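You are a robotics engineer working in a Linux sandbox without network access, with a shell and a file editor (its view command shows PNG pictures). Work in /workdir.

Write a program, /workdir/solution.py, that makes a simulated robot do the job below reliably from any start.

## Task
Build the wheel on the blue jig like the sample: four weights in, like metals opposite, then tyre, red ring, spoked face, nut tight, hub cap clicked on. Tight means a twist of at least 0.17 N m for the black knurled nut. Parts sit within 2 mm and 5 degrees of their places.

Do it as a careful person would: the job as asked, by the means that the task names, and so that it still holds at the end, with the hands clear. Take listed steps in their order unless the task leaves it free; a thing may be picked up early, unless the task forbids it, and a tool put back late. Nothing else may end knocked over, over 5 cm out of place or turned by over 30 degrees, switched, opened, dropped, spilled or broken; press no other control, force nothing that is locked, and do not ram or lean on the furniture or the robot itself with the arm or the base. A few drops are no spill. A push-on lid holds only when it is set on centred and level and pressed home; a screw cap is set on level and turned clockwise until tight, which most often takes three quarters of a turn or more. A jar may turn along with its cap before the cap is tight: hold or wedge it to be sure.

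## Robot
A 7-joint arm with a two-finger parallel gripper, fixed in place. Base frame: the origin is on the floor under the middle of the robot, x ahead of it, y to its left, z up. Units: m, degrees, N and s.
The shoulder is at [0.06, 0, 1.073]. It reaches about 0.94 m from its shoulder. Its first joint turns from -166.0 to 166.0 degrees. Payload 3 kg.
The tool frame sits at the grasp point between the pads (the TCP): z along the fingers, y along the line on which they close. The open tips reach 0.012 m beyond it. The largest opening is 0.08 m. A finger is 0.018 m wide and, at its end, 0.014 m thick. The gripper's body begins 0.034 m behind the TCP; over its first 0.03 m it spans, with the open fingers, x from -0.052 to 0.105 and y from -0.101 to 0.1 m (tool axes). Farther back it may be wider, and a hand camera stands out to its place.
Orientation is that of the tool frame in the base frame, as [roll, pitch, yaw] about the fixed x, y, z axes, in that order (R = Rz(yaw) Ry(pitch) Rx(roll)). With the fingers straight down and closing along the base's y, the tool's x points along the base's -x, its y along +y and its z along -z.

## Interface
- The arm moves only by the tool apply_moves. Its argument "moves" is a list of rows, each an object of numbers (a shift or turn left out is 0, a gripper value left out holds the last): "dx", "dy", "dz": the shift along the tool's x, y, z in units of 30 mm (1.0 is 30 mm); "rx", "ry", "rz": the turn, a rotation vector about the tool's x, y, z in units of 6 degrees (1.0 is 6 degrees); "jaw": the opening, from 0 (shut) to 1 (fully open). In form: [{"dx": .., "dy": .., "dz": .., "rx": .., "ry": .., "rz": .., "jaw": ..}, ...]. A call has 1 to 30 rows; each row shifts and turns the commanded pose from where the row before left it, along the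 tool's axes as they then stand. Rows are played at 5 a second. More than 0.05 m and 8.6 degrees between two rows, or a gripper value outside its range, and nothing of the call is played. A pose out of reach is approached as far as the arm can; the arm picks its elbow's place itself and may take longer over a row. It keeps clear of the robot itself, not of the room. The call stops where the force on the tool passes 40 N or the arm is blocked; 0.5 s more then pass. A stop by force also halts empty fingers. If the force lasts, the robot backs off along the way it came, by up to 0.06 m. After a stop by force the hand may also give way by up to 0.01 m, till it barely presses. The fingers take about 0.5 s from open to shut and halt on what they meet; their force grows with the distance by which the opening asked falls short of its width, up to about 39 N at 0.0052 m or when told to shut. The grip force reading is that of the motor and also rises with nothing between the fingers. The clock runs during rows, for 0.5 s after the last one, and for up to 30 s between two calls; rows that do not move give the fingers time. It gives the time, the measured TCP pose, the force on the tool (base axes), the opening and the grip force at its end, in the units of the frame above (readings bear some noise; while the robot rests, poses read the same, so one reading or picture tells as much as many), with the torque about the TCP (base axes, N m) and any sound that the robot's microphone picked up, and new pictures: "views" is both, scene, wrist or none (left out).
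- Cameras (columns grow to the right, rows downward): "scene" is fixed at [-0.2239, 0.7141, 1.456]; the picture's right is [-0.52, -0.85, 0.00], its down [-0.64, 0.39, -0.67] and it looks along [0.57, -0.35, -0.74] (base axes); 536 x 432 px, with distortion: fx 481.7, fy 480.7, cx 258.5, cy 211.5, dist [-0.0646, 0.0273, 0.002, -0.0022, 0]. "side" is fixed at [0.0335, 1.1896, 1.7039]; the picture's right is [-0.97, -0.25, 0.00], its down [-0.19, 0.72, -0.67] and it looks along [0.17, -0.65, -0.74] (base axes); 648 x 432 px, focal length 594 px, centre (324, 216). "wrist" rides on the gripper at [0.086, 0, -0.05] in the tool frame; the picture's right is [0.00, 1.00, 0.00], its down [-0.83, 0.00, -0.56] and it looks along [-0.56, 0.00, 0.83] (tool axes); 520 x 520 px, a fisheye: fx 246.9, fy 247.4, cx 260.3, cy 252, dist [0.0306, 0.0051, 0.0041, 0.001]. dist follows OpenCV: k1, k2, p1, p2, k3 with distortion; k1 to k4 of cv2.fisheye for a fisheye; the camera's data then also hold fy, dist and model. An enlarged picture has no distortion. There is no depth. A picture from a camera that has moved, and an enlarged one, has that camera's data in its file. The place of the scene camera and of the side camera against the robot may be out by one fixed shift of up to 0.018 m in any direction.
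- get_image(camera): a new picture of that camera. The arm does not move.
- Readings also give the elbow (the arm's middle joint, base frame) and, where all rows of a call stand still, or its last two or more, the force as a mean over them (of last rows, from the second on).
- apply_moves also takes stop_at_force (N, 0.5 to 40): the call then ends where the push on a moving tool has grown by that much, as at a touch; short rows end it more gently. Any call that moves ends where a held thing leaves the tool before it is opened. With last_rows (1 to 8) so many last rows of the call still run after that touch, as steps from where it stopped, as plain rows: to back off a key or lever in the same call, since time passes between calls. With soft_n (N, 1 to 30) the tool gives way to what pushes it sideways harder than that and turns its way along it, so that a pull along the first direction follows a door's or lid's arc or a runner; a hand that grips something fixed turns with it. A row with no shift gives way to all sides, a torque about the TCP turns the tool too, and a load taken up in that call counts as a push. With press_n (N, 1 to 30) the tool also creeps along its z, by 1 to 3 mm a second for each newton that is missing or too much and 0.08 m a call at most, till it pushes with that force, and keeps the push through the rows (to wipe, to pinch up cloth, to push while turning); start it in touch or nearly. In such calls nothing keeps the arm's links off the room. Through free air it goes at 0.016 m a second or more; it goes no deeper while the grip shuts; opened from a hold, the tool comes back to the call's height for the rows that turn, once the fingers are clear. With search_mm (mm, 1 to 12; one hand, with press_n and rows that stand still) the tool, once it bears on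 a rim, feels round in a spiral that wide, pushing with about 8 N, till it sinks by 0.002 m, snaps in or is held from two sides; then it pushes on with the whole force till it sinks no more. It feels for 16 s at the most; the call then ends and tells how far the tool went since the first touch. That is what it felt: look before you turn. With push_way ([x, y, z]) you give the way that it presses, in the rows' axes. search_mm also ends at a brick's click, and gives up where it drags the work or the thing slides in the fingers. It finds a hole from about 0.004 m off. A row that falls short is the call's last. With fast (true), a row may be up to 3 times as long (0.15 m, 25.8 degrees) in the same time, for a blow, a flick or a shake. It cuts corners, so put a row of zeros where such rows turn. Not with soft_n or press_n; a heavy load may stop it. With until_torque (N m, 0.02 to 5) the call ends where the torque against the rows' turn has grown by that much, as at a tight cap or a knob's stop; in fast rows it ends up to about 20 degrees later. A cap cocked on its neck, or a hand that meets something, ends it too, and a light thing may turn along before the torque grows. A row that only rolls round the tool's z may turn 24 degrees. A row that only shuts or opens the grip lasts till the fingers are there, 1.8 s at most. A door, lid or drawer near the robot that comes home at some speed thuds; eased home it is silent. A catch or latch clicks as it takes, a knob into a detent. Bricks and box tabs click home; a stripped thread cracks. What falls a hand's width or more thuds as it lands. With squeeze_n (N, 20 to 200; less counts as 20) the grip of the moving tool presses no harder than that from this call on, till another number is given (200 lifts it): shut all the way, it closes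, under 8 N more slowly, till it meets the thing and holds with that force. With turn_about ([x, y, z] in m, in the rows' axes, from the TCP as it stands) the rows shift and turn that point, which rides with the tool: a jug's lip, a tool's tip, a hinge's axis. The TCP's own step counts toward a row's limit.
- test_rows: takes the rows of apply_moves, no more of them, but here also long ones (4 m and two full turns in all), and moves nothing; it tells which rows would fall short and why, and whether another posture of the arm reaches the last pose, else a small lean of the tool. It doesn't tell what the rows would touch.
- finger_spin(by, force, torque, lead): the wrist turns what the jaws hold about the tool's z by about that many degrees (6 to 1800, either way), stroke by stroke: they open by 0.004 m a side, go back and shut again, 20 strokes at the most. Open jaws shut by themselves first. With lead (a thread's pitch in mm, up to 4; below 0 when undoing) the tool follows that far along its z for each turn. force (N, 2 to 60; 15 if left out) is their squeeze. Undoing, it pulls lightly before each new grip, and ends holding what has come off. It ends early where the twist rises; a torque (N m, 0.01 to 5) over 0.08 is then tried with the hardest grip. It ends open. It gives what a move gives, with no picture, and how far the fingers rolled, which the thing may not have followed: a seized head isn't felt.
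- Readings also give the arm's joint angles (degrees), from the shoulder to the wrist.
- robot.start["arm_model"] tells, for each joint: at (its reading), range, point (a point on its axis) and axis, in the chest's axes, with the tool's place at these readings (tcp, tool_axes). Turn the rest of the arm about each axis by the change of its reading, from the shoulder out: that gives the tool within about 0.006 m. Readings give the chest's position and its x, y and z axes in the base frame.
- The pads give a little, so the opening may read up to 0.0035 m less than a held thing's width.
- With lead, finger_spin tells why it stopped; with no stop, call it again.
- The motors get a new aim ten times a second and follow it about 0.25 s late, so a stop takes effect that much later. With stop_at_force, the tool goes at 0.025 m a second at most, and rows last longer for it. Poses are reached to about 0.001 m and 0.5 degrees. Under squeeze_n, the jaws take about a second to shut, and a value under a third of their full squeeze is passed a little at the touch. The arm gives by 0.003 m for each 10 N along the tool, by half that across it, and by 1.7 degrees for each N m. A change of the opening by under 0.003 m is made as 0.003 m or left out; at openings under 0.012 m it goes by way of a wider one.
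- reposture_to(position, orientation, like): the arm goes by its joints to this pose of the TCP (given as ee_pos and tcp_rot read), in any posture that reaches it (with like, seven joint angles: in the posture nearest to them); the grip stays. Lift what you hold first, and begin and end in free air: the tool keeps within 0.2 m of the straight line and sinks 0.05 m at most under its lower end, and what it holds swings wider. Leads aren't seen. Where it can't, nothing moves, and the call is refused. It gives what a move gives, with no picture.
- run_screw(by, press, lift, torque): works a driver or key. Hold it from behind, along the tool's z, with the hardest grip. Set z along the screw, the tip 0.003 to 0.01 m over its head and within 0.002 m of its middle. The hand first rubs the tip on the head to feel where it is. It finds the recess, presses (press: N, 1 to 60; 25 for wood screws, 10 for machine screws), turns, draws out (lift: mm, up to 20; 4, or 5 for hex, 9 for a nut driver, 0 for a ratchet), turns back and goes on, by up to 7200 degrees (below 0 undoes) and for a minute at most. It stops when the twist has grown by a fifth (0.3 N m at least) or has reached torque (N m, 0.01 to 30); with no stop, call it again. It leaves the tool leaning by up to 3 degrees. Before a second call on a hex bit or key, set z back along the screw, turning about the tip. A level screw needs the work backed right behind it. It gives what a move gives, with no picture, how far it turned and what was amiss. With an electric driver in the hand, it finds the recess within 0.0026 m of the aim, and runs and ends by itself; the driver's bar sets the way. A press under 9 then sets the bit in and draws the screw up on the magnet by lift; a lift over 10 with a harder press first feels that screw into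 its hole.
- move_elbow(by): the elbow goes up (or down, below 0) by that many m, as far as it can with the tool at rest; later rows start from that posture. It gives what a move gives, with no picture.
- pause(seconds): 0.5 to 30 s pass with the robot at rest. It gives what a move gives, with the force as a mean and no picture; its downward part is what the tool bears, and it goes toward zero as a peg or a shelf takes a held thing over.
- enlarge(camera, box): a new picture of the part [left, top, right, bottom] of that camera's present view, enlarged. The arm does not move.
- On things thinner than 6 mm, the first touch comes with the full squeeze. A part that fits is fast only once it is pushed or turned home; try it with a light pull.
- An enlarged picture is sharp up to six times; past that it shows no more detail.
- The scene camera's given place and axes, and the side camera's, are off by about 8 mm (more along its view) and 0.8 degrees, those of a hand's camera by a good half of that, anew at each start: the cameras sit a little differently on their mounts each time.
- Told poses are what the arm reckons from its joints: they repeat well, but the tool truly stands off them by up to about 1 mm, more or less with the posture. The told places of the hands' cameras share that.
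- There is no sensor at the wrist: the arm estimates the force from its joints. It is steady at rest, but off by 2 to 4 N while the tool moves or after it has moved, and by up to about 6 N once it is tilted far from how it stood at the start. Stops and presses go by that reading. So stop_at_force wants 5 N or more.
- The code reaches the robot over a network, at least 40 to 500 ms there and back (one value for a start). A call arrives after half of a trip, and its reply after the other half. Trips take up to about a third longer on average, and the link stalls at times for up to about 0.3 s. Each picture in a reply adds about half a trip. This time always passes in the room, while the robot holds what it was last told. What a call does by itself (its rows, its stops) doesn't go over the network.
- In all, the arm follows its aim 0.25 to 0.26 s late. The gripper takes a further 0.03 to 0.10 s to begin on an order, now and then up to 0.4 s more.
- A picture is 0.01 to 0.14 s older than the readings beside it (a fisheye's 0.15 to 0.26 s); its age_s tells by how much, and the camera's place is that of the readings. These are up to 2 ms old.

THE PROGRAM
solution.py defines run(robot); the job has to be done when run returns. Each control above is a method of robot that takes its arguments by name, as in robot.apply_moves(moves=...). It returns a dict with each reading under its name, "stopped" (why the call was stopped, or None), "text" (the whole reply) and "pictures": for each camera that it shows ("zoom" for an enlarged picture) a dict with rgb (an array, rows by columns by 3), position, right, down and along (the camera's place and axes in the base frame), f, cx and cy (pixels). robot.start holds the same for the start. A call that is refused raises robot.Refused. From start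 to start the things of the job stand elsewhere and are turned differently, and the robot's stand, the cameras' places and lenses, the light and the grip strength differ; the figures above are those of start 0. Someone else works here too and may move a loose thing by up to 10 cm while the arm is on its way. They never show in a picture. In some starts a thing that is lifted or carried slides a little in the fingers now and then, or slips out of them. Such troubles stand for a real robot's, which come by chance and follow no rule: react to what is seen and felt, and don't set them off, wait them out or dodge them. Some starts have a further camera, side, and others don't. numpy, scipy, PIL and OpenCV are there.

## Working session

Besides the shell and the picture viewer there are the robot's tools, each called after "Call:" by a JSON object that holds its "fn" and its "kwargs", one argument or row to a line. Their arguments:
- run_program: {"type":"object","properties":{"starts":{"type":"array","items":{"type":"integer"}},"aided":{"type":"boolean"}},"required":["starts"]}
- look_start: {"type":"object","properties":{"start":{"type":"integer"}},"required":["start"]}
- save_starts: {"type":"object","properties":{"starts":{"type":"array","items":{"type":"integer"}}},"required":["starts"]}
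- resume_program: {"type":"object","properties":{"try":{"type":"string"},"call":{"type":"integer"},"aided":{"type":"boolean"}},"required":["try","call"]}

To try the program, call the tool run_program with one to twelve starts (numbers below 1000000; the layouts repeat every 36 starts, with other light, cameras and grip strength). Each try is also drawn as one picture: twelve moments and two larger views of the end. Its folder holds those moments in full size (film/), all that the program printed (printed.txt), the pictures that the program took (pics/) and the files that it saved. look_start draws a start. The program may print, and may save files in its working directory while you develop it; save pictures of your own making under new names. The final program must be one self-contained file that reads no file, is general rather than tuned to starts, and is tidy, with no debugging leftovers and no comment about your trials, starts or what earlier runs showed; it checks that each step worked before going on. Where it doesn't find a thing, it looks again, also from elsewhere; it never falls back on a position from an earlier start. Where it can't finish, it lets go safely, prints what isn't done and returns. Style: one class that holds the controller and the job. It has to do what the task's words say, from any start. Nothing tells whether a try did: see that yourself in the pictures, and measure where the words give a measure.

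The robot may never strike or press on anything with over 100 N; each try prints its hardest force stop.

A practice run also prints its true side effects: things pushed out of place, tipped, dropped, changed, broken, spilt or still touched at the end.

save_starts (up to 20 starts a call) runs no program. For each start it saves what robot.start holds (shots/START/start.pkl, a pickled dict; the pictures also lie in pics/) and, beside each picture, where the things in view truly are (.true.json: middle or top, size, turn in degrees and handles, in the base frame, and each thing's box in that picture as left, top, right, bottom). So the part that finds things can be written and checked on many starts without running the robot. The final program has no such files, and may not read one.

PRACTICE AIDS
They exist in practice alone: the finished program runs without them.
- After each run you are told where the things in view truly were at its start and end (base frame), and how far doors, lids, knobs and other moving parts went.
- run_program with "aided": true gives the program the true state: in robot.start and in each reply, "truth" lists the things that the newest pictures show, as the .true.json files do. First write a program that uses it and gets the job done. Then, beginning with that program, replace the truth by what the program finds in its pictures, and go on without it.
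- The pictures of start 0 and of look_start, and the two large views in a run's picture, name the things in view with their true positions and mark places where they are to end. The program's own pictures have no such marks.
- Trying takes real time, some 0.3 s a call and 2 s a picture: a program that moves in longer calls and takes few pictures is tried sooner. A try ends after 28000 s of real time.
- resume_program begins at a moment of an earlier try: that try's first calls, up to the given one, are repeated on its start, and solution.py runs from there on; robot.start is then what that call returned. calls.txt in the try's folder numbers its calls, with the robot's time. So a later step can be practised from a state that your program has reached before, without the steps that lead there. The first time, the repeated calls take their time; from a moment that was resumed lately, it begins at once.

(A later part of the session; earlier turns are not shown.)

```bash
cd /workdir && cmp solution.py final_v2.py && echo same && wc -l solution.py src/* && grep -n "def " src/d_plan* src/e_job*
```

```text
same
  1630 solution.py
   262 src/a_geo.py
   246 src/b_vis.py
   169 src/c_map.py
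    91 src/d1.py
    10 src/d2.py
   130 src/d_plan.py
    51 src/dev.py
   819 src/e_job.py
   111 src/geo.py
    18 src/x_exp.py
    29 src/z_curve.py
   122 src/z_dev.py
    29 src/z_drop.py
    89 src/z_exp.py
    27 src/z_flip.py
    16 src/z_nut.py
    16 src/z_pole.py
    14 src/z_reach.py
    24 src/z_res.py
     4 src/z_run.py
    48 src/z_slip.py
    11 src/z_verb.py
    15 src/z_vs.py
  3981 total
src/d_plan.py:3:def bluest_spot(views):
src/d_plan.py:16:def map_values(bench, layer, points):
src/d_plan.py:23:def room_round(mask):
src/d_plan.py:30:def finger_points(opening, play=0.0):
src/d_plan.py:51:def lowest_edge(lean):
src/d_plan.py:56:def grip_on(kind, posture, yaw, lean, x, y, tip):
src/d_plan.py:68:def standing_grips(kind, shallow):
src/d_plan.py:75:def fallen_grips(kind):
src/d_plan.py:85:def hinge_of(tool, pose):
src/d_plan.py:93:def all_round(places, step=6, postures=(HERE,)):
src/d_plan.py:99:def posts_of(shape, pose):
src/d_plan.py:114:def clearance(points, posts):
src/d_plan.py:125:def can_reach(tools):
src/e_job.py:6:    def __init__(self, robot):
src/e_job.py:23:    def tool(self):
src/e_job.py:28:    def held_pose(self):
src/e_job.py:31:    def rows_through(self, poses, pace):
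src/e_job.py:42:    def play(self, poses, pace=1.0, rest=0, jaw=None, **options):
src/e_job.py:59:    def set_jaw(self, opening):
src/e_job.py:62:    def rise(self, by):
src/e_job.py:65:    def feel_to(self, goal, force=7.0, rest=0):
src/e_job.py:70:    def built(self):
src/e_job.py:74:    def posts(self, but=None, more=()):
src/e_job.py:81:    def room_at(self, places, but=None):
src/e_job.py:87:    def lift_needed(self, tool):
src/e_job.py:102:    def over(self, tool):
src/e_job.py:106:    def route(self, goal, pace, bulge):
src/e_job.py:125:    def carrying_route(self, goal):
src/e_job.py:134:    def travel(self, goal, rest=2, **options):
src/e_job.py:152:    def view(self, picture):
src/e_job.py:156:    def views(self, pictures):
src/e_job.py:159:    def zoom(self, place, radius):
src/e_job.py:167:    def screen(self, things=()):
src/e_job.py:173:    def hover_over(self, place, aside=0.04, away=0.1, swung=360, lean=None, **options):
src/e_job.py:181:    def sweep(self, bearings):
src/e_job.py:191:    def find_wheel(self):
src/e_job.py:203:    def calibrate(self, foot):
src/e_job.py:227:    def sight(self, part, place, reach):
src/e_job.py:234:    def wheel_in(self, view, thing):
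src/e_job.py:240:    def look_twice(self, aim, place, radius, on_wheel=None):
src/e_job.py:255:    def fallen_pose(self, shape, aim, spot):
src/e_job.py:258:    def examine(self, part, place):
src/e_job.py:273:    def claim(self, part, spots):
src/e_job.py:279:        def is_free(place):
src/e_job.py:294:    def claim_all(self, pictures):
src/e_job.py:302:    def search(self, near=None):
src/e_job.py:317:    def pose_on_wheel(self, part):
src/e_job.py:329:    def pose_beside_wheel(self, part, views):
src/e_job.py:341:    def find(self, part):
src/e_job.py:355:    def survey(self):
src/e_job.py:372:    def costs(self, tools, fingers, posts):
src/e_job.py:397:    def best_pose(self, poses, grip, fingers, posts, like=None):
src/e_job.py:408:    def plan(self, part, goals, more=()):
src/e_job.py:429:    def fingertip_pose(self, part, place, opening, shift=np.zeros(3)):
src/e_job.py:439:    def bench_goals(self, part, near):
src/e_job.py:454:    def on_wheel(self, part, height):
src/e_job.py:458:    def wheel_goals(self, part):
src/e_job.py:467:    def approach(self, part, goals):
src/e_job.py:488:    def take(self, part, goals):
src/e_job.py:510:    def check_grip(self):
src/e_job.py:532:    def let_go(self, by=4):
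src/e_job.py:536:    def put_down(self, goals):
src/e_job.py:552:    def move_away(self, part):
src/e_job.py:560:    def drag(self, part):
src/e_job.py:575:    def set_aside(self, part):
src/e_job.py:577:        def gap(other):
src/e_job.py:588:    def make_room(self, part):
src/e_job.py:598:    def fetch(self, part):
src/e_job.py:609:    def line_up(self, part):
src/e_job.py:627:    def is_in(self, part):
src/e_job.py:634:    def insert(self, part):
src/e_job.py:650:    def press(self, part, opening, force):
src/e_job.py:658:    def longest_stroke(self, nut):
src/e_job.py:672:    def twist(self, poses, pace=1):
src/e_job.py:682:    def screw_down(self, nut):
src/e_job.py:689:        def along(steps, sinking=0.0):
src/e_job.py:692:        def wind(steps, pace, felt=0):
src/e_job.py:725:    def miss(self, part):
src/e_job.py:729:    def is_seated(self, part):
src/e_job.py:735:    def is_started(self, part):
src/e_job.py:740:    def fit_part(self, part):
src/e_job.py:767:    def free_hand(self):
src/e_job.py:775:    def reposture(self, angle, radius, z, swung=180.0):
src/e_job.py:782:    def straighten(self):
src/e_job.py:792:    def persist(self, step, *what, tries=8):
src/e_job.py:805:    def build(self):
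```

```bash
cd /workdir && cat t64.py && cat mk.sh && cat ed.py
```

```text
exec(open('off.py').read())
import time
def setup(run, at, key='cap'):
    b=load(run); b.bench.rim_room=room_round(b.bench.heights>0.04)
    spin=azimuth(b.wheel.axes[:,0]); spin=0 if abs(spin)<20 else -45
    place=np.r_[(b.wheel.at+turn(spin*UP)@np.array([165,50,0])*MM)[:2],BENCH]
    b.sample=[(p.kind.shape,compose(upright(place),p.seat)) for p in b.parts]
    part=[p for p in b.parts if p.key==key][0]; part.pose=upright(np.r_[at,BENCH]); return b,part
if __name__=='__main__':
    b,part=setup('073_start240',(0.5,0.779)); print(b.wheel.at, apart(part.pose.at,SHOULDER))
    print(show(b.plan(part,b.bench_goals(part,part.pose.at))))
    place=part.pose.at+CAP.height*UP; posts=b.posts(part)
    for roll in (0,-8,8,-16,16,-24,24):
        row=[]
        for lean in (17,24,30,36,40,44,50):
            axes=hand_axes(0,lean)@turn((roll,0,0)); pts=finger_points(0)@axes.T
            grip=Pose(-pts[pts[:,2]<pts[:,2].min()+0.1*MM].mean(0),axes)
            pose,cost=b.best_pose(all_round(place),grip,finger_points(0),posts)
            row.append(f'{lean}:{cost:.0f}@{swing(compose(pose,grip)):.0f}')
        print('tip',roll,row)
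    for roll in (0,-7,7,-14,14,-20,20):
        best=(1e9,)
        starts=compose(part.pose,all_round(np.zeros(3),6,[nudged(HERE,(0,0,abs(roll)*2.5/7,roll,0,0))]))
        for g in standing_grips(part.kind,True):
            if g.cost<BLOCKED:
                s,c=b.best_pose(starts,g.pose,finger_points(g.width*MM,9*MM),posts); t=compose(s,g.pose)
                best=min(best,(round(c+g.cost),round(g.cost),round(g.held,1),round(swing(t)),round(yaw_and_lean(t.axes)[1])))
        print('grip',roll,best)
#!/bin/sh
case "$1" in run) z="src/z_run.py";; "") z="src/z_dev.py";; *) z="src/z_dev.py src/z_$1.py";; esac
cat src/a_geo.py src/b_vis.py src/c_map.py src/d_plan.py src/e_job.py $z > solution.py
python3 -m pyflakes solution.py 2>/dev/null; python3 -c "import ast;ast.parse(open('solution.py').read())"
class F:
    def __init__(s,p): s.p='src/'+p+'.py'; s.s=open(s.p).read()
    def sub(s,old,new):
        assert s.s.count(old)==1,(s.s.count(old),old[:70]); s.s=s.s.replace(old,new); open(s.p,'w').write(s.s)
    def between(s,a,b,new):
        i=s.s.index(a); j=s.s.index(b,i); s.s=s.s[:i]+new+s.s[j:]; open(s.p,'w').write(s.s)
A,B,C,D,E,Z=(F(n) for n in 'a_geo b_vis c_map d_plan e_job z_dev'.split())
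```

```bash
cd /workdir && cat src/d_plan.py && sed -n 1,150p src/e_job.py
```

```text
def bluest_spot(views):
    """The place within reach that the most views show as a blue patch, and how clearly."""
    steps = np.arange(-1, 1, 4 * MM)
    grid = np.stack(np.meshgrid(steps + SHOULDER[0], steps, [BENCH + 8 * MM]), -1)[:, :, 0]
    votes = np.zeros(grid.shape[:2], np.float32)
    for view in views:
        red, green, blue = np.float32(sample(view.picture["rgb"], project(view, grid))).transpose(2, 0, 1)
        votes += (blue > 1.9 * red + 10) & (blue > 1.25 * green) & ((grid - view.at) @ view.axes[:, 2] > 0)
    votes = blurred(votes, 8) * (apart(grid, SHOULDER) < 0.92)
    best = np.unravel_index(votes.argmax(), votes.shape)
    return grid[best], float(votes[best])


def map_values(bench, layer, points):
    """A layer of the bench map under some points."""
    cells = np.int32(np.round((points[..., :2] - bench.grid[0, 0, :2]) / MAP_CELL))
    cells = np.clip(cells, 0, np.array(layer.shape[::-1]) - 1)
    return layer[cells[..., 1], cells[..., 0]]


def room_round(mask):
    """For each cell of the bench map, how far the nearest cell of the mask is."""
    return cv2.distanceTransform(np.uint8(~mask), cv2.DIST_L2, 5).clip(0, 1000) * MAP_CELL


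# ---------------------------------------------------------------- the hand's shape and its grips

def finger_points(opening, play=0.0):
    """Points on the fingers, in the tool's axes, taking in a further opening by `play`."""
    outline = list(product((-9, 9), np.linspace(0, 1, 6))) + list(product((-4.5, 0, 4.5), (0, 1)))
    rings = [(x, share, z) for z in (*range(12, -14, -2), -17, -22, -28) for x, share in outline]
    x, share, z = np.transpose(rings + list(product((-4.5, 0, 4.5), (0.33, 0.67), (12,))))
    y = opening / MM / 2 + share * (finger_thickness(z) + play / MM / 2)
    return MM * np.r_[np.c_[x, y, z], np.c_[x, -y, z]]


BODY = MM * np.array(
    [(x, y, z) for y in range(-100, 101, 10) for x, z in ((-18, -34), (0, -34), (18, -34), (-30, -50),
                                                          (30, -50), (-32, -90), (32, -90))]
    + [(x, y, z) for y in (-16, 0, 16) for x, z in ((-38, -45), (-52, -45), (-52, -70), (55, -65),
                                                    (75, -62), (88, -56), (99, -52), (105, -62))]
    + [(*(50 * heading(a)[:2]), z) for a in range(0, 360, 30) for z in (-110, -150)])


LEANS = (0, 10, 17, 24, 28, 32, 36, 40, -15, -24, -30, -35, -40)
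BLOCKED = 1000.0


def lowest_edge(lean):
    """Where the finger tips' lowest edge lies from the TCP, with the hand at yaw 0."""
    return hand_axes(0, lean) @ np.array([-9 * np.sign(lean), 0, 12]) * MM


def grip_on(kind, posture, yaw, lean, x, y, tip):
    """The grip on a part in some posture with the TCP over x, y and the finger tips at height `tip` (mm)."""
    tool = Pose(np.array([x, y, tip]) * MM - lowest_edge(lean)[2] * UP, hand_axes(yaw, lean))
    pose = compose(inverse(posture), tool)
    wall = (np.linspace(0, kind.top, 100)[:, None] * MM * UP - pose.at) @ pose.axes / MM
    held = kind.top * np.mean((np.abs(wall[:, 0]) < 9) & (wall[:, 2] < 12))
    lost = max(1 - held / (kind.top - kind.tip), 0)
    awkward = (lean / 12) ** 2 + max(-lean / 12, 0) + (x / 4) ** 2
    cost = awkward * (1 if posture is HERE else 0.2) + (lost / 0.3) ** 2 + 15 * ramp(lost, 0.45, 0.63)
    return Grip(pose, kind.shape.height / MM if yaw % 180 else kind.width, held, cost if lost < 0.63 else BLOCKED)


def standing_grips(kind, shallow):
    shifts = (0, -2.5, 2.5, -4.5, 4.5) if kind.shape is WEIGHT else (0,)
    raises = (0, 0.25, 0.5) if shallow else (0,)
    return [grip_on(kind, HERE, 0, lean, shift, side, kind.tip + raised * (kind.top - kind.tip))
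            for lean, shift, side, raised in product(LEANS, shifts, {kind.side, -kind.side}, raises)]


def fallen_grips(kind):
    """Grips on a part that lies on its side or upside down; those that lean far can turn it by a quarter."""
    lying, height = resting(kind.shape, 90), kind.shape.height / MM
    across = product((0, 180), (0, 20, 35, 45, 50, 57, -26, -31, -39), (0, 16 - height / 2, height / 2 - 16), (0,))
    by_the_ends = product((90, 270), (0, 20, 35), (0,), (0, -4.5, 4.5))
    tip = 1.5 if is_small(kind.shape) else kind.shape.radius / MM - 8
    return ([grip_on(kind, lying, *way, tip) for way in (*across, *by_the_ends)]
            + [grip_on(kind, resting(kind.shape, 180), 0, lean, 0, 0, 3) for lean in (0, 17, 30, 36)])


def hinge_of(tool, pose):
    """Where a held part's axis passes the pads: it swivels about this pose's y and slides along its z."""
    axis, closing = pose.axes[:, 2], tool.axes[:, 1]
    along = (tool.at + 7 * MM * tool.axes[:, 2] - pose.at) @ axis
    up = unit(UP - closing[2] * closing)
    return Pose(pose.at + along * axis, np.stack([np.cross(closing, up), closing, up], 1))


def all_round(places, step=6, postures=(HERE,)):
    """The poses of a part in some postures at some places, turned all the way round in steps."""
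    return stacked(compose(upright(place, spin), posture)
                   for place, spin, posture in product(np.atleast_2d(places), range(0, 360, step), postures))


def posts_of(shape, pose):
    """Upright cylinders (x, y, radius, top) that take in a part."""
    if tilt(pose) > 10:
        centres = pose.at + np.outer((0.15, 0.5, 0.85), shape.height * pose.axes[:, 2])
        return [(x, y, shape.radius + MM, z + shape.radius) for x, y, z in centres]
    steps = {BARREL.height: [(44, -6), (37, 6), (29, 10), (24, 29), (7, 45), (4, 66)],
             TYRE.height: [(48, 36)], NUT.height: [(12.3, 10), (7, 13.5)]}
    posts = [(*pose.at[:2], r * MM, pose.at[2] + z * MM)
             for r, z in steps.get(shape.height, [(shape.radius / MM, shape.height / MM)])]
    if shape is BARREL:
        corners = pose.at + 40 * MM * heading(np.arange(45, 360, 90)) @ pose.axes.T
        posts += [(x, y, 17 * MM, z - 6 * MM) for x, y, z in corners]
    return posts


def clearance(points, posts):
    """For each row of points: how far it stays from all posts, as far as that is under a centimetre."""
    gaps = np.full(len(points), 0.01)
    low, high = points.min((0, 1)) - 0.01, points.max((0, 1)) + 0.01
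    for x, y, radius, top in posts:
        if top > low[2] and low[0] - radius < x < high[0] + radius and low[1] - radius < y < high[1] + radius:
            beside = np.hypot(points[..., 0] - x, points[..., 1] - y) - radius
            gaps = np.minimum(gaps, np.maximum(beside, points[..., 2] - top).min(1))
    return gaps


def can_reach(tools):
    fingers = tools.axes[..., 2]
    outward = np.degrees(np.arctan2((fingers * heading(bearing(tools.at))).sum(-1), -fingers[..., 2]))
    return ((spare_reach(tools) > 0) & (np.abs(swing(tools) - 225) < 153)
            & (outward < np.minimum(46, 80 * apart(tools.at, SHOULDER) - 12))
            & (fingers[..., 2] < -0.45) & (np.abs(tools.axes[..., 2, 1]) < 0.6))


class WheelBuilder:
    """Drives the robot through the job. A step that goes wrong raises RuntimeError."""

    def __init__(self, robot):
        self.robot, self.reading = robot, robot.start
        self.troubles = (RuntimeError, ValueError, cv2.error, robot.Refused)
        self.lens = robot.start["pictures"]["wrist"]
        self.camera_on_tool = compose(inverse(self.tool), Pose(*view_of(self.lens)[1:]))
        self.mount, self.gains = np.zeros(6), white_balance(self.lens)
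        self.wheel = self.bench = self.aim = self.last_seen = None
        self.stack, self.sample = [(BARREL, HERE)], []
        self.parts = [SimpleNamespace(key=key, kind=KINDS[key], seat=upright(np.r_[x, y, KINDS[key].seat] * MM),
                                      pose=None, seen_at=None, handled=False, done=False)
                      for key, x, y in ORDER]
        self.bumps, self.misses = [], []
        self.holding = self.grip = self.held_width = None

    # ------------------------------------------------------------ moving

    @property
    def tool(self):
        axes = Rotation.from_euler("xyz", self.reading["tcp_rot"], degrees=True).as_matrix()
        return Pose(np.array(self.reading["ee_pos"]), axes)

    @property
    def held_pose(self):
        return compose(self.tool, inverse(self.grip))

    def rows_through(self, poses, pace):
        rows, last = [], self.tool
        for pose in poses:
            shift, twist = pose.at - last.at, turn_between(last.axes, pose.axes)
            count = max(1, int(np.ceil(max(np.linalg.norm(shift) / 0.046, np.linalg.norm(twist) / 8.2) / pace)))
            for i in range(count):
                step = np.r_[shift @ last.axes @ turn(twist * i / count) / 0.03, twist / 6] / count
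                rows.append(dict(zip(("dx", "dy", "dz", "rx", "ry", "rz"), step.tolist())))
            last = pose
        return rows

    def play(self, poses, pace=1.0, rest=0, jaw=None, **options):
        """Moves the tool through some poses; tells whether the move ran to its end."""
        rows = self.rows_through(poses, pace) + [{} for _ in range(rest)]
        if jaw is not None:
            rows[0]["jaw"] = float(np.clip(jaw / 0.08, 0, 1))
        if pace > 1:
            options["fast"] = True
        for first in range(0, len(rows), 30):
            self.reading = self.robot.apply_moves(moves=rows[first:first + 30], **options)
            if self.holding and self.reading["grip_width"] < self.held_width - 4 * MM:
                lost, self.holding = self.holding, None
                lost.seen_at = self.tool.at
                raise RuntimeError(f"the {lost.kind.name} slipped out of the fingers")
            if self.reading["stopped"]:
                return False
        return True

    def set_jaw(self, opening):
        self.play([], rest=1, jaw=opening)

    def rise(self, by):
        self.play([lifted(self.tool, by)])

    def feel_to(self, goal, force=7.0, rest=0):
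        """Moves slowly to a pose and stops at a touch; tells how far over it the tool ended."""
        self.play([goal], rest=rest, stop_at_force=force)
        return self.tool.at[2] - goal.at[2]

    def built(self):
        """The (shape, pose) of the barrel and of what is on it so far."""
        return [(shape, compose(self.wheel, place)) for shape, place in self.stack] if self.wheel else []

    def posts(self, but=None, more=()):
        """All known things as upright cylinders: x, y, radius and top."""
        things = self.built() + self.sample + list(more)
        things += [(part.kind.shape, part.pose) for part in self.parts if part.pose and part is not but]
        posts = [post for thing in things for post in posts_of(*thing)]
        return np.array(posts + [(0, 0, 2, BENCH)])

    def room_at(self, places, but=None):
        """How far some places on the bench are from all things and from its edge."""
        posts = self.posts(but)[:-1]
        room = (np.linalg.norm(places[:, None, :2] - posts[:, :2], axis=-1) - posts[:, 2]).min(1)
        return np.minimum(room, map_values(self.bench, self.bench.elbow_room, places))

    def lift_needed(self, tool):
        """How far the tool has to rise for the hand and its load to pass over everything near."""
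        points = np.r_[finger_points(self.reading["grip_width"])[::5], BODY]
        if self.holding:
            shape, place = self.holding.kind.shape, inverse(self.grip)
            rim = shape.radius * heading(np.arange(0, 360, 20))
            points = np.r_[points, place.at + np.r_[rim, rim + shape.height * UP] @ place.axes.T]
        points, posts = tool.at + points @ tool.axes.T, self.posts()
        near = np.linalg.norm(points[:, None, :2] - posts[:, :2], axis=-1) < posts[:, 2] + 25 * MM
        tops = (near * posts[:, 3]).max(1)
        if self.bench:
            tops = np.maximum(tops, BENCH + map_values(self.bench, self.bench.skyline, points))
        # Any loose part may have been moved under the way since it was seen.
        return float((np.maximum(tops, BENCH + TYRE.height - 2 * MM) - points[:, 2]).max() + 10 * MM)

    def over(self, tool):
        """The pose from which the tool can feel its way down to a pose near the bench."""
        return backed(tool, max(self.lift_needed(tool), 45 * MM))

    def route(self, goal, pace, bulge):
        """Poses along an arc round the robot, bent aside by a share of its length, to above the goal."""
        ends = []
        for pose in (self.tool, goal):
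            _, lean = yaw_and_lean(pose.axes)
            ends.append(np.array([bearing(pose.at), apart(pose.at, SHOULDER), pose.at[2], swing(pose), lean]))
        change = np.abs(ends[1] - ends[0])
        length = max(apart(self.tool.at, goal.at) / 0.04, (change[0] + np.hypot(*change[3:])) / 8)
        count, aside = int(length / pace) + 1, bulge * np.cross(UP, goal.at - self.tool.at)
        poses = [self.tool]
        for share in np.arange(1, count) / count:
            angle, radius, z, swung, lean = ends[0] + share * (ends[1] - ends[0])
            place = polar(angle, radius, max(z, 0.8)) + 4 * share * (1 - share) * aside
            poses.append(within_reach(Pose(place, hand_axes(angle + swung, lean))))
        poses.append(goal)
        floors = np.array([pose.at[2] + self.lift_needed(pose) for pose in poses])
        floors = np.max([floors, np.r_[floors[1:], 0], np.r_[0, floors[:-1]]], 0)
        return [Pose(np.r_[pose.at[:2], max(pose.at[2], floor)], pose.axes) for pose, floor in zip(poses, floors)]

    def carrying_route(self, goal):
        """The route that keeps a held part over the bare bench the most."""
        choices = []
        for bulge in (0, -0.15, 0.15, -0.3, 0.3):
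            poses = self.route(goal, 1.0, bulge)
            room = self.room_at(compose(stacked(poses), inverse(self.grip)).at) - self.holding.kind.shape.radius
            choices.append((ramp(room, 0.04, -0.01).sum() + 3 * abs(bulge), poses))
        return min(choices, key=lambda choice: choice[0])[1]

    def travel(self, goal, rest=2, **options):
        """Goes to a pose over the top of all things, and comes straight down on it."""
        # An elbow that has sagged to one side would meet the robot's body.
        if abs((self.reading["elbow"] - SHOULDER) @ heading(bearing(self.tool.at) + 90)) > 0.11:
            self.reading = self.robot.move_elbow(by=0.3)
        pace, poses = (1.0, self.carrying_route(goal)) if self.holding else (2.0, self.route(goal, 2.0, 0))
        if poses[0].at[2] > self.tool.at[2] + 3 * MM:
            self.play(poses[:1])
        lower = poses[-1].at[2] > goal.at[2] + 3 * MM
        arrived = self.play(poses[1:], pace, **({} if lower else dict(options, rest=rest)))
        if arrived and lower:
            arrived = self.play([goal], rest=rest, **options)
        if not arrived or np.linalg.norm(self.tool.at - goal.at) > 10 * MM:
            self.bumps.append(goal)
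            raise RuntimeError("the arm didn't get where it was sent")

    # ------------------------------------------------------------ looking
```

```bash
cd /workdir && sed -n 340,819p src/e_job.py
```

```text
    def find(self, part):
        """Makes sure of a part's pose; returns the views of the wheel, if it was looked for there."""
        views = None
        if not part.pose and part.seen_at is not None and apart(part.seen_at, self.wheel.at) < 0.1:
            part.pose, views = self.pose_on_wheel(part)
        if not part.pose:
            self.search(part.seen_at)
        if not part.pose and views:
            part.pose = self.pose_beside_wheel(part, views)
        if not part.pose:
            part.seen_at = self.wheel.at
            raise RuntimeError(f"the {part.kind.name} wasn't found")
        return views

    def survey(self):
        """Finds the barrel, the finished sample, the loose parts and whatever else stands on the bench."""
        pictures = self.find_wheel()
        views, known = self.views(pictures), [(self.wheel.at, 0.06)]
        for _, place in candidates(views, ["sample"])["sample"][:1]:
            self.sample = [(part.kind.shape, compose(upright(place), part.seat)) for part in self.parts]
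            known.append((place, 0.06))
        if not self.claim_all(pictures):
            self.search()
        known += [(resting_place(part.kind.shape, part.pose), part.kind.shape.radius + 12 * MM)
                  for part in self.parts if part.pose]
        self.bench = bench_map(views, known)
        self.aim = self.wheel.at + 55 * MM * UP
        self.last_seen, _ = self.look_twice(self.aim, self.aim, 0.03)

    # ------------------------------------------------------------ planning

    def costs(self, tools, fingers, posts):
        """How awkward each tool pose is: endless if out of reach, over BLOCKED if the hand would touch something."""
        costs, reached = np.full(len(tools.at), np.inf), can_reach(tools)
        if not reached.any():
            return costs
        tools = pick(tools, reached)
        tips, body = (tools.at[:, None] + points @ tools.axes.transpose(0, 2, 1) for points in (fingers, BODY))
        gap = np.minimum(clearance(tips, posts[:-1]), clearance(body, posts) - 2 * MM)
        lack = np.max([0.4 * MM - gap, BENCH + 0.5 * MM - tips[..., 2].min(1), MM - spare_reach(tools) / 2.5], 0)
        tips = tips[:, ::3]
        room, rim_room = (np.where(tips[..., 2] < BENCH + top, map_values(self.bench, layer, tips), 1).min(1)
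                          for layer, top in ((self.bench.room, 16 * MM), (self.bench.rim_room, 46 * MM)))
        tips_sunk, body_sunk, rims_sunk = (
            (BENCH + map_values(self.bench, layer, points) - points[..., 2]).max(1) for layer, points in
            ((self.bench.heights, tips), (self.bench.heights, body), (self.bench.rims, body)))
        bumped = sum((apart(tools.at, bump.at) < 0.02) * (tools.at[:, 2] < bump.at[2] + MM)
                     * (ramp((tools.axes * bump.axes).sum((1, 2)), 2.9, 3)
                        + ramp(np.abs(tools.axes[..., 1] @ bump.axes[:, 1]), 0.5, 1)) for bump in self.bumps)
        costs[reached] = (8 * ramp(gap, 6 * MM, 0) ** 2 + 12 * ramp(room, 16 * MM, 6 * MM) + 15 * bumped
                          + 12 * ramp(tips_sunk, -3 * MM, 3 * MM) + 4 * ramp(body_sunk, -3 * MM, 20 * MM)
                          + 20 * ramp(rims_sunk, 0, 12 * MM) + 16 * ramp(rim_room, 26 * MM, 6 * MM)
                          + 200 * tools.axes[:, 2, 1] ** 2 + 4 * ramp(spare_reach(tools), 15 * MM, 0) ** 2
                          + ((swing(tools) - 300) / 250) ** 2 + BLOCKED * (lack > 0) * (1 + lack / MM))
        return costs

    def best_pose(self, poses, grip, fingers, posts, like=None):
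        """Of a part's possible poses, the one where a grip suits the arm best, and its cost.

        A part that isn't upright costs extra, and so does a hand that is turned away from the axes `like`.
        """
        tools, quarters = compose(poses, grip), tilt(poses) / 90
        costs = self.costs(tools, fingers, posts) + 28 * quarters.round() + 70 * np.abs(quarters - quarters.round())
        if like is not None:
            costs += 20 * np.linalg.norm(tools.axes - like, axis=(1, 2))
        return pick(poses, costs.argmin()), costs.min()

    def plan(self, part, goals, more=()):
        """The best grip that takes a part from where it is to one of some goal poses, or None."""
        shape, pose, postures = part.kind.shape, part.pose, [HERE]
        grips = standing_grips(part.kind, is_small(shape)) if tilt(pose) < STEEPEST else []
        if shape is not TYRE and tilt(pose) > 25:
            grips += fallen_grips(part.kind)
        if is_small(shape) and tilt(pose) < 1:
            postures += [nudged(HERE, (0, 0, 2.5, rolled, 0, 0)) for rolled in (-7, 7)]
        elif shape is WEIGHT:
            postures.append(resting(WEIGHT, 180))
        starts = compose(pose, all_round(np.zeros(3), 6, postures))
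        posts, best = self.posts(part, more), SimpleNamespace(cost=BLOCKED)
        for grip in sorted(grips, key=lambda grip: grip.cost):
            if grip.cost < best.cost:
                start, taking = self.best_pose(starts, grip.pose, finger_points(grip.width * MM, 9 * MM), posts)
                if grip.cost + taking < best.cost:
                    goal, leaving = self.best_pose(goals, grip.pose, finger_points(grip.width * MM, 4 * MM), posts)
                    if grip.cost + taking + leaving < best.cost:
                        best = SimpleNamespace(cost=grip.cost + taking + leaving, grip=grip, start=start, goal=goal)
        return best if best.cost < BLOCKED else None

    def fingertip_pose(self, part, place, opening, shift=np.zeros(3)):
        """The cost and pose of the best way to set the finger tips, `opening` mm apart, on a part and shift them."""
        posts, choices = self.posts(part), []
        posts = np.r_[posts[:-1] - np.r_[shift, 0], posts]
        for lean in (0, 10, 17, 24, 30, 36, 40, 44):
            grip = Pose(-lowest_edge(lean), hand_axes(0, lean))
            pose, cost = self.best_pose(all_round(place), grip, finger_points(opening * MM), posts)
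            choices.append((cost + (lean / 12) ** 2, compose(pose, grip)))
        return min(choices, key=lambda choice: choice[0])

    def bench_goals(self, part, near):
        """The poses in which a part may be let go at a few roomy places, in easy reach and clear of the wheel."""
        shape, grid = part.kind.shape, self.bench.grid[::4, ::4].reshape(-1, 3)
        moved, from_wheel, from_robot = (apart(grid, place) for place in (near, self.wheel.at, SHOULDER))
        room = self.room_at(grid, part)
        merit = (np.minimum(room, 0.09) - 0.1 * moved - 0.1 * from_wheel - 0.05 * (moved < 0.06)
                 - 3 * (room < shape.radius + 0.015) - (from_wheel < 0.17) - (np.abs(from_robot - 0.63) > 0.14)
                 - (np.abs(bearing(grid) + 20) > 120))
        spots, least = [], merit.max() - 0.5
        while len(spots) < 4 and merit.max() > least:
            spots.append(grid[merit.argmax()])
            merit[apart(grid, spots[-1]) < 0.06] -= 1
        tippings = (0, -8, 8, 82, 90, 98, 180) if is_small(shape) else (0,) if shape is TYRE else (0, -40, 40)
        return all_round(spots, 15, [resting(shape, tipped) for tipped in tippings])

    def on_wheel(self, part, height):
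        """The place on the wheel for a part's underside, `height` mm over the barrel's foot."""
        return compose(self.wheel, upright(np.r_[part.seat.at[:2], height * MM])).at

    def wheel_goals(self, part):
        """The poses in which a part may be let go on the wheel; at arm's length a weight may go in tipped."""
        postures = [HERE]
        if part.kind.shape is WEIGHT and apart(self.wheel.at, SHOULDER) > 0.83:
            postures += [nudged(HERE, (0, 0, 2.5, *7 * heading(way))) for way in range(0, 360, 45)]
        return all_round(self.on_wheel(part, part.kind.release), 3, postures)

    # ------------------------------------------------------------ handling

    def approach(self, part, goals):
        """Brings the open hand over a part for a grip that suits one of some goals; returns that plan, or None."""
        shape = part.kind.shape
        for _ in range(4):
            plan = self.plan(part, goals)
            if not plan:
                return None
            self.travel(self.over(compose(plan.start, plan.grip.pose)), jaw=(plan.grip.width + 9) * MM)
            place = resting_place(shape, part.pose)
            if tilt(part.pose) > 1 or place[2] > BENCH + 7 * MM:
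                return plan
            part.pose, quality = self.sight(part, place, 8)
            if quality < SEEN_WELL:
                break
            shift = resting_place(shape, part.pose) - place
            if np.linalg.norm(shift) < 4 * MM and tilt(part.pose) < 1:
                plan.start = Pose(plan.start.at + shift, plan.start.axes)
                return plan
        part.pose = None
        raise RuntimeError(f"the {part.kind.name} is no longer where it was")

    def take(self, part, goals):
        """Picks a part up with a grip that suits one of some goals; tells whether there is such a grip."""
        plan = self.approach(part, goals)
        if not plan:
            return False
        grip, grasp, part.handled = plan.grip, compose(plan.start, plan.grip.pose), True
        if self.feel_to(grasp) > 1.5 * MM and self.feel_to(grasp, 10) > np.clip(grip.held - 3, 2, 4) * MM:
            self.bumps.append(self.tool)
            part.pose, part.seen_at = None, grasp.at
            raise RuntimeError(f"the hand met something beside the {part.kind.name}")
        self.set_jaw(0)
        part.pose, part.seen_at, self.held_width = None, grasp.at, self.reading["grip_width"]
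        if not -3.5 < self.held_width / MM - grip.width < 1.5:
            self.misses.append(middle(part.kind.shape, plan.start))
            self.set_jaw((grip.width + 9) * MM)
            raise RuntimeError(f"the fingers didn't close on the {part.kind.name}")
        # Shutting has centred the part between the fingers.
        in_hand = compose(inverse(self.tool), plan.start)
        in_hand.at[1] = inverse(grip.pose).at[1]
        self.holding, self.grip = part, inverse(in_hand)
        return True

    def check_grip(self):
        """Measures how the held part has slid and swivelled in the fingers; tells whether it is in them."""
        shape, pose, best = self.holding.kind.shape, self.held_pose, (None, 0.0)
        view = self.zoom(middle(shape, pose), max(shape.radius, 13 * MM) + 13 * MM)
        hinge, is_screen = hinge_of(self.tool, pose), self.screen(self.built())
        on_hinge = compose(inverse(hinge), pose)
        if len(visible_edges(view, [(shape, on_hinge)], hinge, is_screen)[0]) < 2 * FEW_EDGES:
            return True
        # A weight is too slim to tell its distance by its size.
        spread = (0.2 if shape is WEIGHT else 3, 0.7, 2, 1.5, 5, 0)
        for swivels in (range(-12, 13, 6), range(-70, 71, 10)):
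            guesses = [nudged(hinge, (0, 0, slid, 0, swivel, 0))
                       for slid in (0, -4, -8) for swivel in sorted(swivels, key=abs)]
            found = fit_pose(view, [(shape, on_hinge)], guesses, spread, 7, is_screen)
            if found[1] > best[1] + 0.05:
                best = found
            if best[1] > 0.5:
                break
        if best[1] > 0.33:
            self.grip = compose(inverse(compose(best[0], on_hinge)), self.tool)
        return best[1] > 0.25

    def let_go(self, by=4):
        self.holding = None
        self.set_jaw(self.reading["grip_width"] + by * MM)

    def put_down(self, goals):
        """Sets the held part on the bench in one of some poses."""
        part = self.holding
        for _ in range(2):
            goal, _ = self.best_pose(goals, self.grip, finger_points(self.held_width, 9 * MM), self.posts())
            self.travel(self.over(compose(goal, self.grip)))
            self.check_grip()
            if angle_between(goal, self.held_pose) < 7:
                break
        *place, height = resting_place(part.kind.shape, self.held_pose)
        self.feel_to(lifted(self.tool, BENCH - height - 1.5 * MM), force=5)
        part.seen_at = np.r_[place, BENCH]
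        part.pose = upright(part.seen_at) if tilt(self.held_pose) < 45 else None
        self.let_go(8)
        self.rise(40 * MM)

    def move_away(self, part):
        """Moves a part to a roomy place, turning it as far toward upright as the arm can; tells whether it could."""
        goals = self.bench_goals(part, part.pose.at)
        taken = self.take(part, goals)
        if taken:
            self.put_down(goals)
        return taken

    def drag(self, part):
        """Draws a part a little way toward open ground, with the finger tips pressed on its top."""
        shape, pose, part.pose = part.kind.shape, part.pose, None
        place = np.r_[middle(shape, pose)[:2], max(top for *_, top in posts_of(shape, pose))]
        ends = place + 25 * MM * heading(np.arange(0, 360, 20))
        merit = np.minimum(self.room_at(ends), shape.radius + 0.02) - np.maximum(apart(ends, SHOULDER), 0.8)
        for end in ends[np.argsort(-merit)[:7]]:
            cost, tool = self.fingertip_pose(part, place, 0, end - place)
            if cost < 2 * BLOCKED:
                self.travel(lifted(tool, 22 * MM), rest=0, jaw=0)
                self.feel_to(lifted(tool, -6 * MM), 5)
                pressing = lifted(self.tool, -3.5 * MM)
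                self.play([pressing, pressing, Pose(pressing.at + end - place, pressing.axes)], 0.05)
                return self.rise(30 * MM)

    def set_aside(self, part):
        """Moves a part away, and before that the loose parts that hem it in."""
        def gap(other):
            return apart(middle(other.kind.shape, other.pose), place) - other.kind.shape.radius

        place = middle(part.kind.shape, part.pose)
        others = [other for other in self.parts if other.pose and not other.done and other is not part]
        neighbours = takewhile(lambda other: gap(other) < 0.07, sorted(others, key=gap))
        while not self.move_away(part):
            if not any(map(self.move_away, neighbours)):
                self.drag(part)
                raise RuntimeError(f"no grip took the {part.kind.name} where it was")

    def make_room(self, part):
        """Moves a part away in good time if the growing wheel would hem it in."""
        self.find(part)
        earlier = [(other.kind.shape, compose(self.wheel, other.seat))
                   for other in takewhile(lambda other: other is not part, self.parts)]
        if earlier and apart(part.pose.at, self.wheel.at) < 0.16:
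            now, later = (self.plan(part, self.wheel_goals(part), more) for more in ((), earlier))
            if not later or now and later.cost > now.cost + 12:
                self.set_aside(part)

    def fetch(self, part):
        """Picks a part up so that it can be put on the wheel, moving it elsewhere first if need be."""
        for _ in range(6):
            self.find(part)
            if tilt(part.pose) < STEEPEST and self.take(part, self.wheel_goals(part)):
                return
            self.set_aside(part)
        raise RuntimeError(f"no grip takes the {part.kind.name} to the wheel")

    # ------------------------------------------------------------ building

    def line_up(self, part):
        """Brings the held part just over its place; returns the tool's pose for letting it go."""
        kind, tool = part.kind, None
        over = BARREL.height + (13 - kind.release) * MM
        fingers = finger_points(self.held_width, 5 * MM)
        for _ in range(5):
            goal, cost = self.best_pose(self.wheel_goals(part), self.grip, fingers, self.posts(), tool and tool.axes)
            if cost > 2.6 * BLOCKED:
                break
            before, tool = tool, compose(goal, self.grip)
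            if before and angle_between(before, tool) < 4 and apart(before.at, tool.at) < 4 * MM:
                return tool
            self.travel(lifted(tool, over))
            if not self.check_grip():
                break
            self.wheel = self.wheel_in(self.zoom(self.wheel.at + 40 * MM * UP, 0.042), (kind.shape, self.held_pose))
        raise RuntimeError(f"the {kind.name} sits badly in the fingers")

    def is_in(self, part):
        """Whether the held part has gone far enough into its place to be let go."""
        self.check_grip()
        miss = (self.held_pose.at - self.on_wheel(part, part.kind.release)) / MM
        tipped = part.kind.shape is WEIGHT and tilt(self.held_pose) > 4
        return miss[2] < (5 if tipped else 3) and np.hypot(*miss[:2]) < 4 and tilt(self.held_pose) < 10

    def insert(self, part):
        """Lowers the held part into its place, feeling for the way in where it catches."""
        kind = part.kind
        for _ in range(3):
            tool = self.line_up(part)
            self.play([lifted(tool, (kind.entry + 7 - kind.release) * MM)])
            self.feel_to(lifted(tool, (kind.entry + 2 - kind.release) * MM))
            caught = self.feel_to(tool) > 1.5 * MM
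            if self.is_in(part):
                return
            if caught:
                self.play([], rest=10, press_n=8, search_mm=3, push_way=(-UP @ self.tool.axes).tolist())
                if self.is_in(part):
                    return
        raise RuntimeError(f"the {kind.name} didn't go into its place")

    def press(self, part, opening, force):
        """Presses a part home with both finger tips, `opening` mm apart."""
        place = self.on_wheel(part, part.kind.seat + 4) + part.kind.shape.height * UP
        _, tool = self.fingertip_pose(part, place, opening)
        self.travel(lifted(tool, 22 * MM), rest=0, jaw=opening * MM)
        self.feel_to(lifted(tool, -(5 + 0.4 * force) * MM), force)
        self.rise(30 * MM)

    def longest_stroke(self, nut):
        """Tool poses for the longest clockwise stroke round the seated nut that the arm can make."""
        seats, strokes = all_round(self.on_wheel(nut, nut.kind.seat), STROKE_STEP), []
        for grip in standing_grips(nut.kind, shallow=False):
            tools = compose(seats, grip.pose)
            free = self.costs(tools, finger_points(NUT_OPENING), self.posts(nut)) < BLOCKED
            for is_free, run in groupby(np.argsort(-swing(tools)), key=free.item):
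                stroke = [pick(tools, index) for index in run][:36]
                if is_free and len(stroke) > 5:
                    strokes.append((np.log(len(stroke)) - grip.cost / 12, stroke))
        if not strokes:
            raise RuntimeError("the hand can't turn the nut")
        return max(strokes, key=lambda entry: entry[0])[1]

    def twist(self, poses, pace=1):
        """Grips the nut, turns it through some poses and lets go; tells the twist that it took at the end."""
        if not self.play([self.tool, *poses], pace, jaw=0):
            raise RuntimeError("the hand was stopped while it turned the nut")
        if self.reading["grip_width"] < 20 * MM:
            raise RuntimeError("the nut isn't between the fingers")
        gripping = self.reading["torque"][2]
        self.set_jaw(NUT_OPENING)
        return gripping - self.reading["torque"][2]

    def screw_down(self, nut):
        """Turns the nut down the stud, stroke by stroke; tells whether it was felt to be tight."""
        stroke, proud, drop = self.longest_stroke(nut), self.miss(nut)[2], THREAD_PITCH * STROKE_STEP / 360
        long, short, twists = len(stroke) - 1, min(len(stroke) - 1, 12), []
        # A hand that points straight down only rolls, which it may do fast, and can stay higher over the face.
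        quick, lowest = (3, 1.2) if abs(yaw_and_lean(stroke[0].axes)[1]) < 1 else (1, 0)

        def along(steps, sinking=0.0):
            return [lifted(stroke[step], max(proud - step * sinking, lowest) * MM) for step in range(steps + 1)]

        def wind(steps, pace, felt=0):
            nonlocal proud
            poses = along(steps, drop)
            twists.extend(self.twist([pose]) for pose in poses[1:felt + 1])
            self.twist(poses[:felt:-pace][::-1], pace)
            proud -= steps * drop
            if not self.play(along(steps)[:-1:pace][::-1], pace):
                raise RuntimeError("the hand was stopped on its way back round the nut")

        self.travel(lifted(*along(0), 18 * MM), jaw=NUT_OPENING)
        nut.pose = None
        if self.feel_to(*along(0), force=10) > 2 * MM:
            raise RuntimeError("the fingers didn't get round the nut")
        self.set_jaw(0)
        weakness = ramp(self.reading["grip_force"], 34, 22)
        while proud > long * drop + 0.3:
            wind(long, quick)
        # Strong jaws that slip round a tight nut rock the wheel, so strokes near the seat are short and slow.
        while proud > -0.3 * THREAD_PITCH:
            wind(short, 1)
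        # The knurl makes the twist come and go, so it is felt at several angles.
        while proud > -3 * THREAD_PITCH:
            wind(short, 1, felt=4)
            if max(twists[-4:]) >= TIGHT and np.mean(twists[-4:]) >= TIGHT / 2:
                break
        # Weak jaws get the nut well past that only as they rattle over the knurl.
        for _ in range(round(weakness * 5 * 360 / STROKE_STEP / long)):
            wind(long, quick)
        # The barrel has turned along through its play on the jig: it is set square again.
        self.play(along(1)[1:])
        self.twist([compose(nudged(self.wheel, (0, 0, 0, 0, 0, 4.5)), compose(inverse(self.wheel), self.tool))])
        return max(twists) >= TIGHT

    def miss(self, part):
        """How far a part is from its seat, in mm."""
        return (part.pose.at - compose(self.wheel, part.seat).at) / MM

    def is_seated(self, part):
        """Whether a part is home; those that are only laid in are drawn down by the nut in the end."""
        miss = self.miss(part)
        return (np.hypot(*miss[:2]) < 2.5 and -3 < miss[2] < (1.8 if part.key in DRIVEN_HOME else 2.7)
                and tilt(part.pose) < (8 if is_small(part.kind.shape) else 4))

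    def is_started(self, part):
        """Whether a part sits over its seat so that pressing or turning will bring it home."""
        return (part.key in DRIVEN_HOME and np.hypot(*self.miss(part)[:2]) < 3
                and tilt(part.pose) < (15 if is_small(part.kind.shape) else 5))

    def fit_part(self, part):
        """Puts a part on the wheel, or goes on with one that is there already, and checks how it sits."""
        kind = part.kind
        self.find(part)
        if not self.is_seated(part) and not self.is_started(part):
            self.fetch(part)
            self.insert(part)
            if part.key == "cap":
                self.feel_to(lifted(self.tool, -14 * MM), 25)
            self.let_go()
            part.pose = upright(self.on_wheel(part, kind.release))
            self.rise(30 * MM)
        elif part.key == "tyre":
            self.press(part, 62, 20)
        elif part.key == "cap":
            self.press(part, 0, 28)
        part.seen_at = self.wheel.at
        holds = part.key != "nut" or self.screw_down(part)
        part.pose = None
        views = self.find(part)
        if not self.is_seated(part):
            raise RuntimeError(f"the {kind.name} doesn't sit in its place")
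        self.stack.append((kind.shape, part.seat))
        part.pose, part.done, self.last_seen = compose(self.wheel, part.seat), holds, views
        if not holds:
            print(f"The nut is down, but its twist wasn't felt to reach {TIGHT} N m.")

    def free_hand(self):
        """Leaves the hand empty and over all things."""
        if self.holding:
            self.put_down(self.bench_goals(self.holding, self.tool.at))
        elif self.reading["grip_force"] > 5:
            self.let_go()
        self.rise(max(self.lift_needed(self.tool), 5 * MM))

    def reposture(self, angle, radius, z, swung=180.0):
        """Goes by the joints to a place round the robot, with the fingers down and the elbow up."""
        first = min(angle, 150.0)
        self.reading = self.robot.reposture_to(position=polar(angle, radius, z).tolist(),
                                               orientation=[180.0, 0.0, angle + swung],
                                               like=[first, 0.0, angle - first, 120.0, 0.0, 60.0, 180.0 - swung])

    def straighten(self):
        """Brings the arm into a plain posture high over the bench; one that is hooked round the mast backs out."""
        angle = float(bearing(self.tool.at) + 150) % 360 - 150
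        self.play([within_reach(lifted(self.tool, max(1.03 - self.tool.at[2], 0)))])
        for detour in [[]] + [ROUND_THE_MAST] * 2 * (angle > 100):
            with suppress(self.robot.Refused):
                for place in detour:
                    self.reposture(*place)
                return self.reposture(min(angle, 70.0), 0.52, 1.05, 300.0)

    def persist(self, step, *what, tries=8):
        """Tries a step until it works."""
        for attempt in range(1, tries + 1):
            try:
                self.free_hand()
                if attempt > 1 or not self.wheel:
                    self.straighten()
                return step(*what)
            except self.troubles as trouble:
                if attempt == tries:
                    raise
                print(f"Trying again: {trouble}")

    def build(self):
        try:
            self.persist(self.survey, tries=3)
            for part in self.parts:
                self.persist(self.make_room, part)
            for part in self.parts:
                self.persist(self.fit_part, part)
        except self.troubles as trouble:
            print(f"Giving up: {trouble}")
        try:
            self.persist(self.rise, 50 * MM)
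        except self.troubles as trouble:
            print(f"The hand may not be clear: {trouble}")
        left = [part.kind.name for part in self.parts if not part.done]
        print("Not done: " + ", ".join(left) if left else "The wheel is built.")
```

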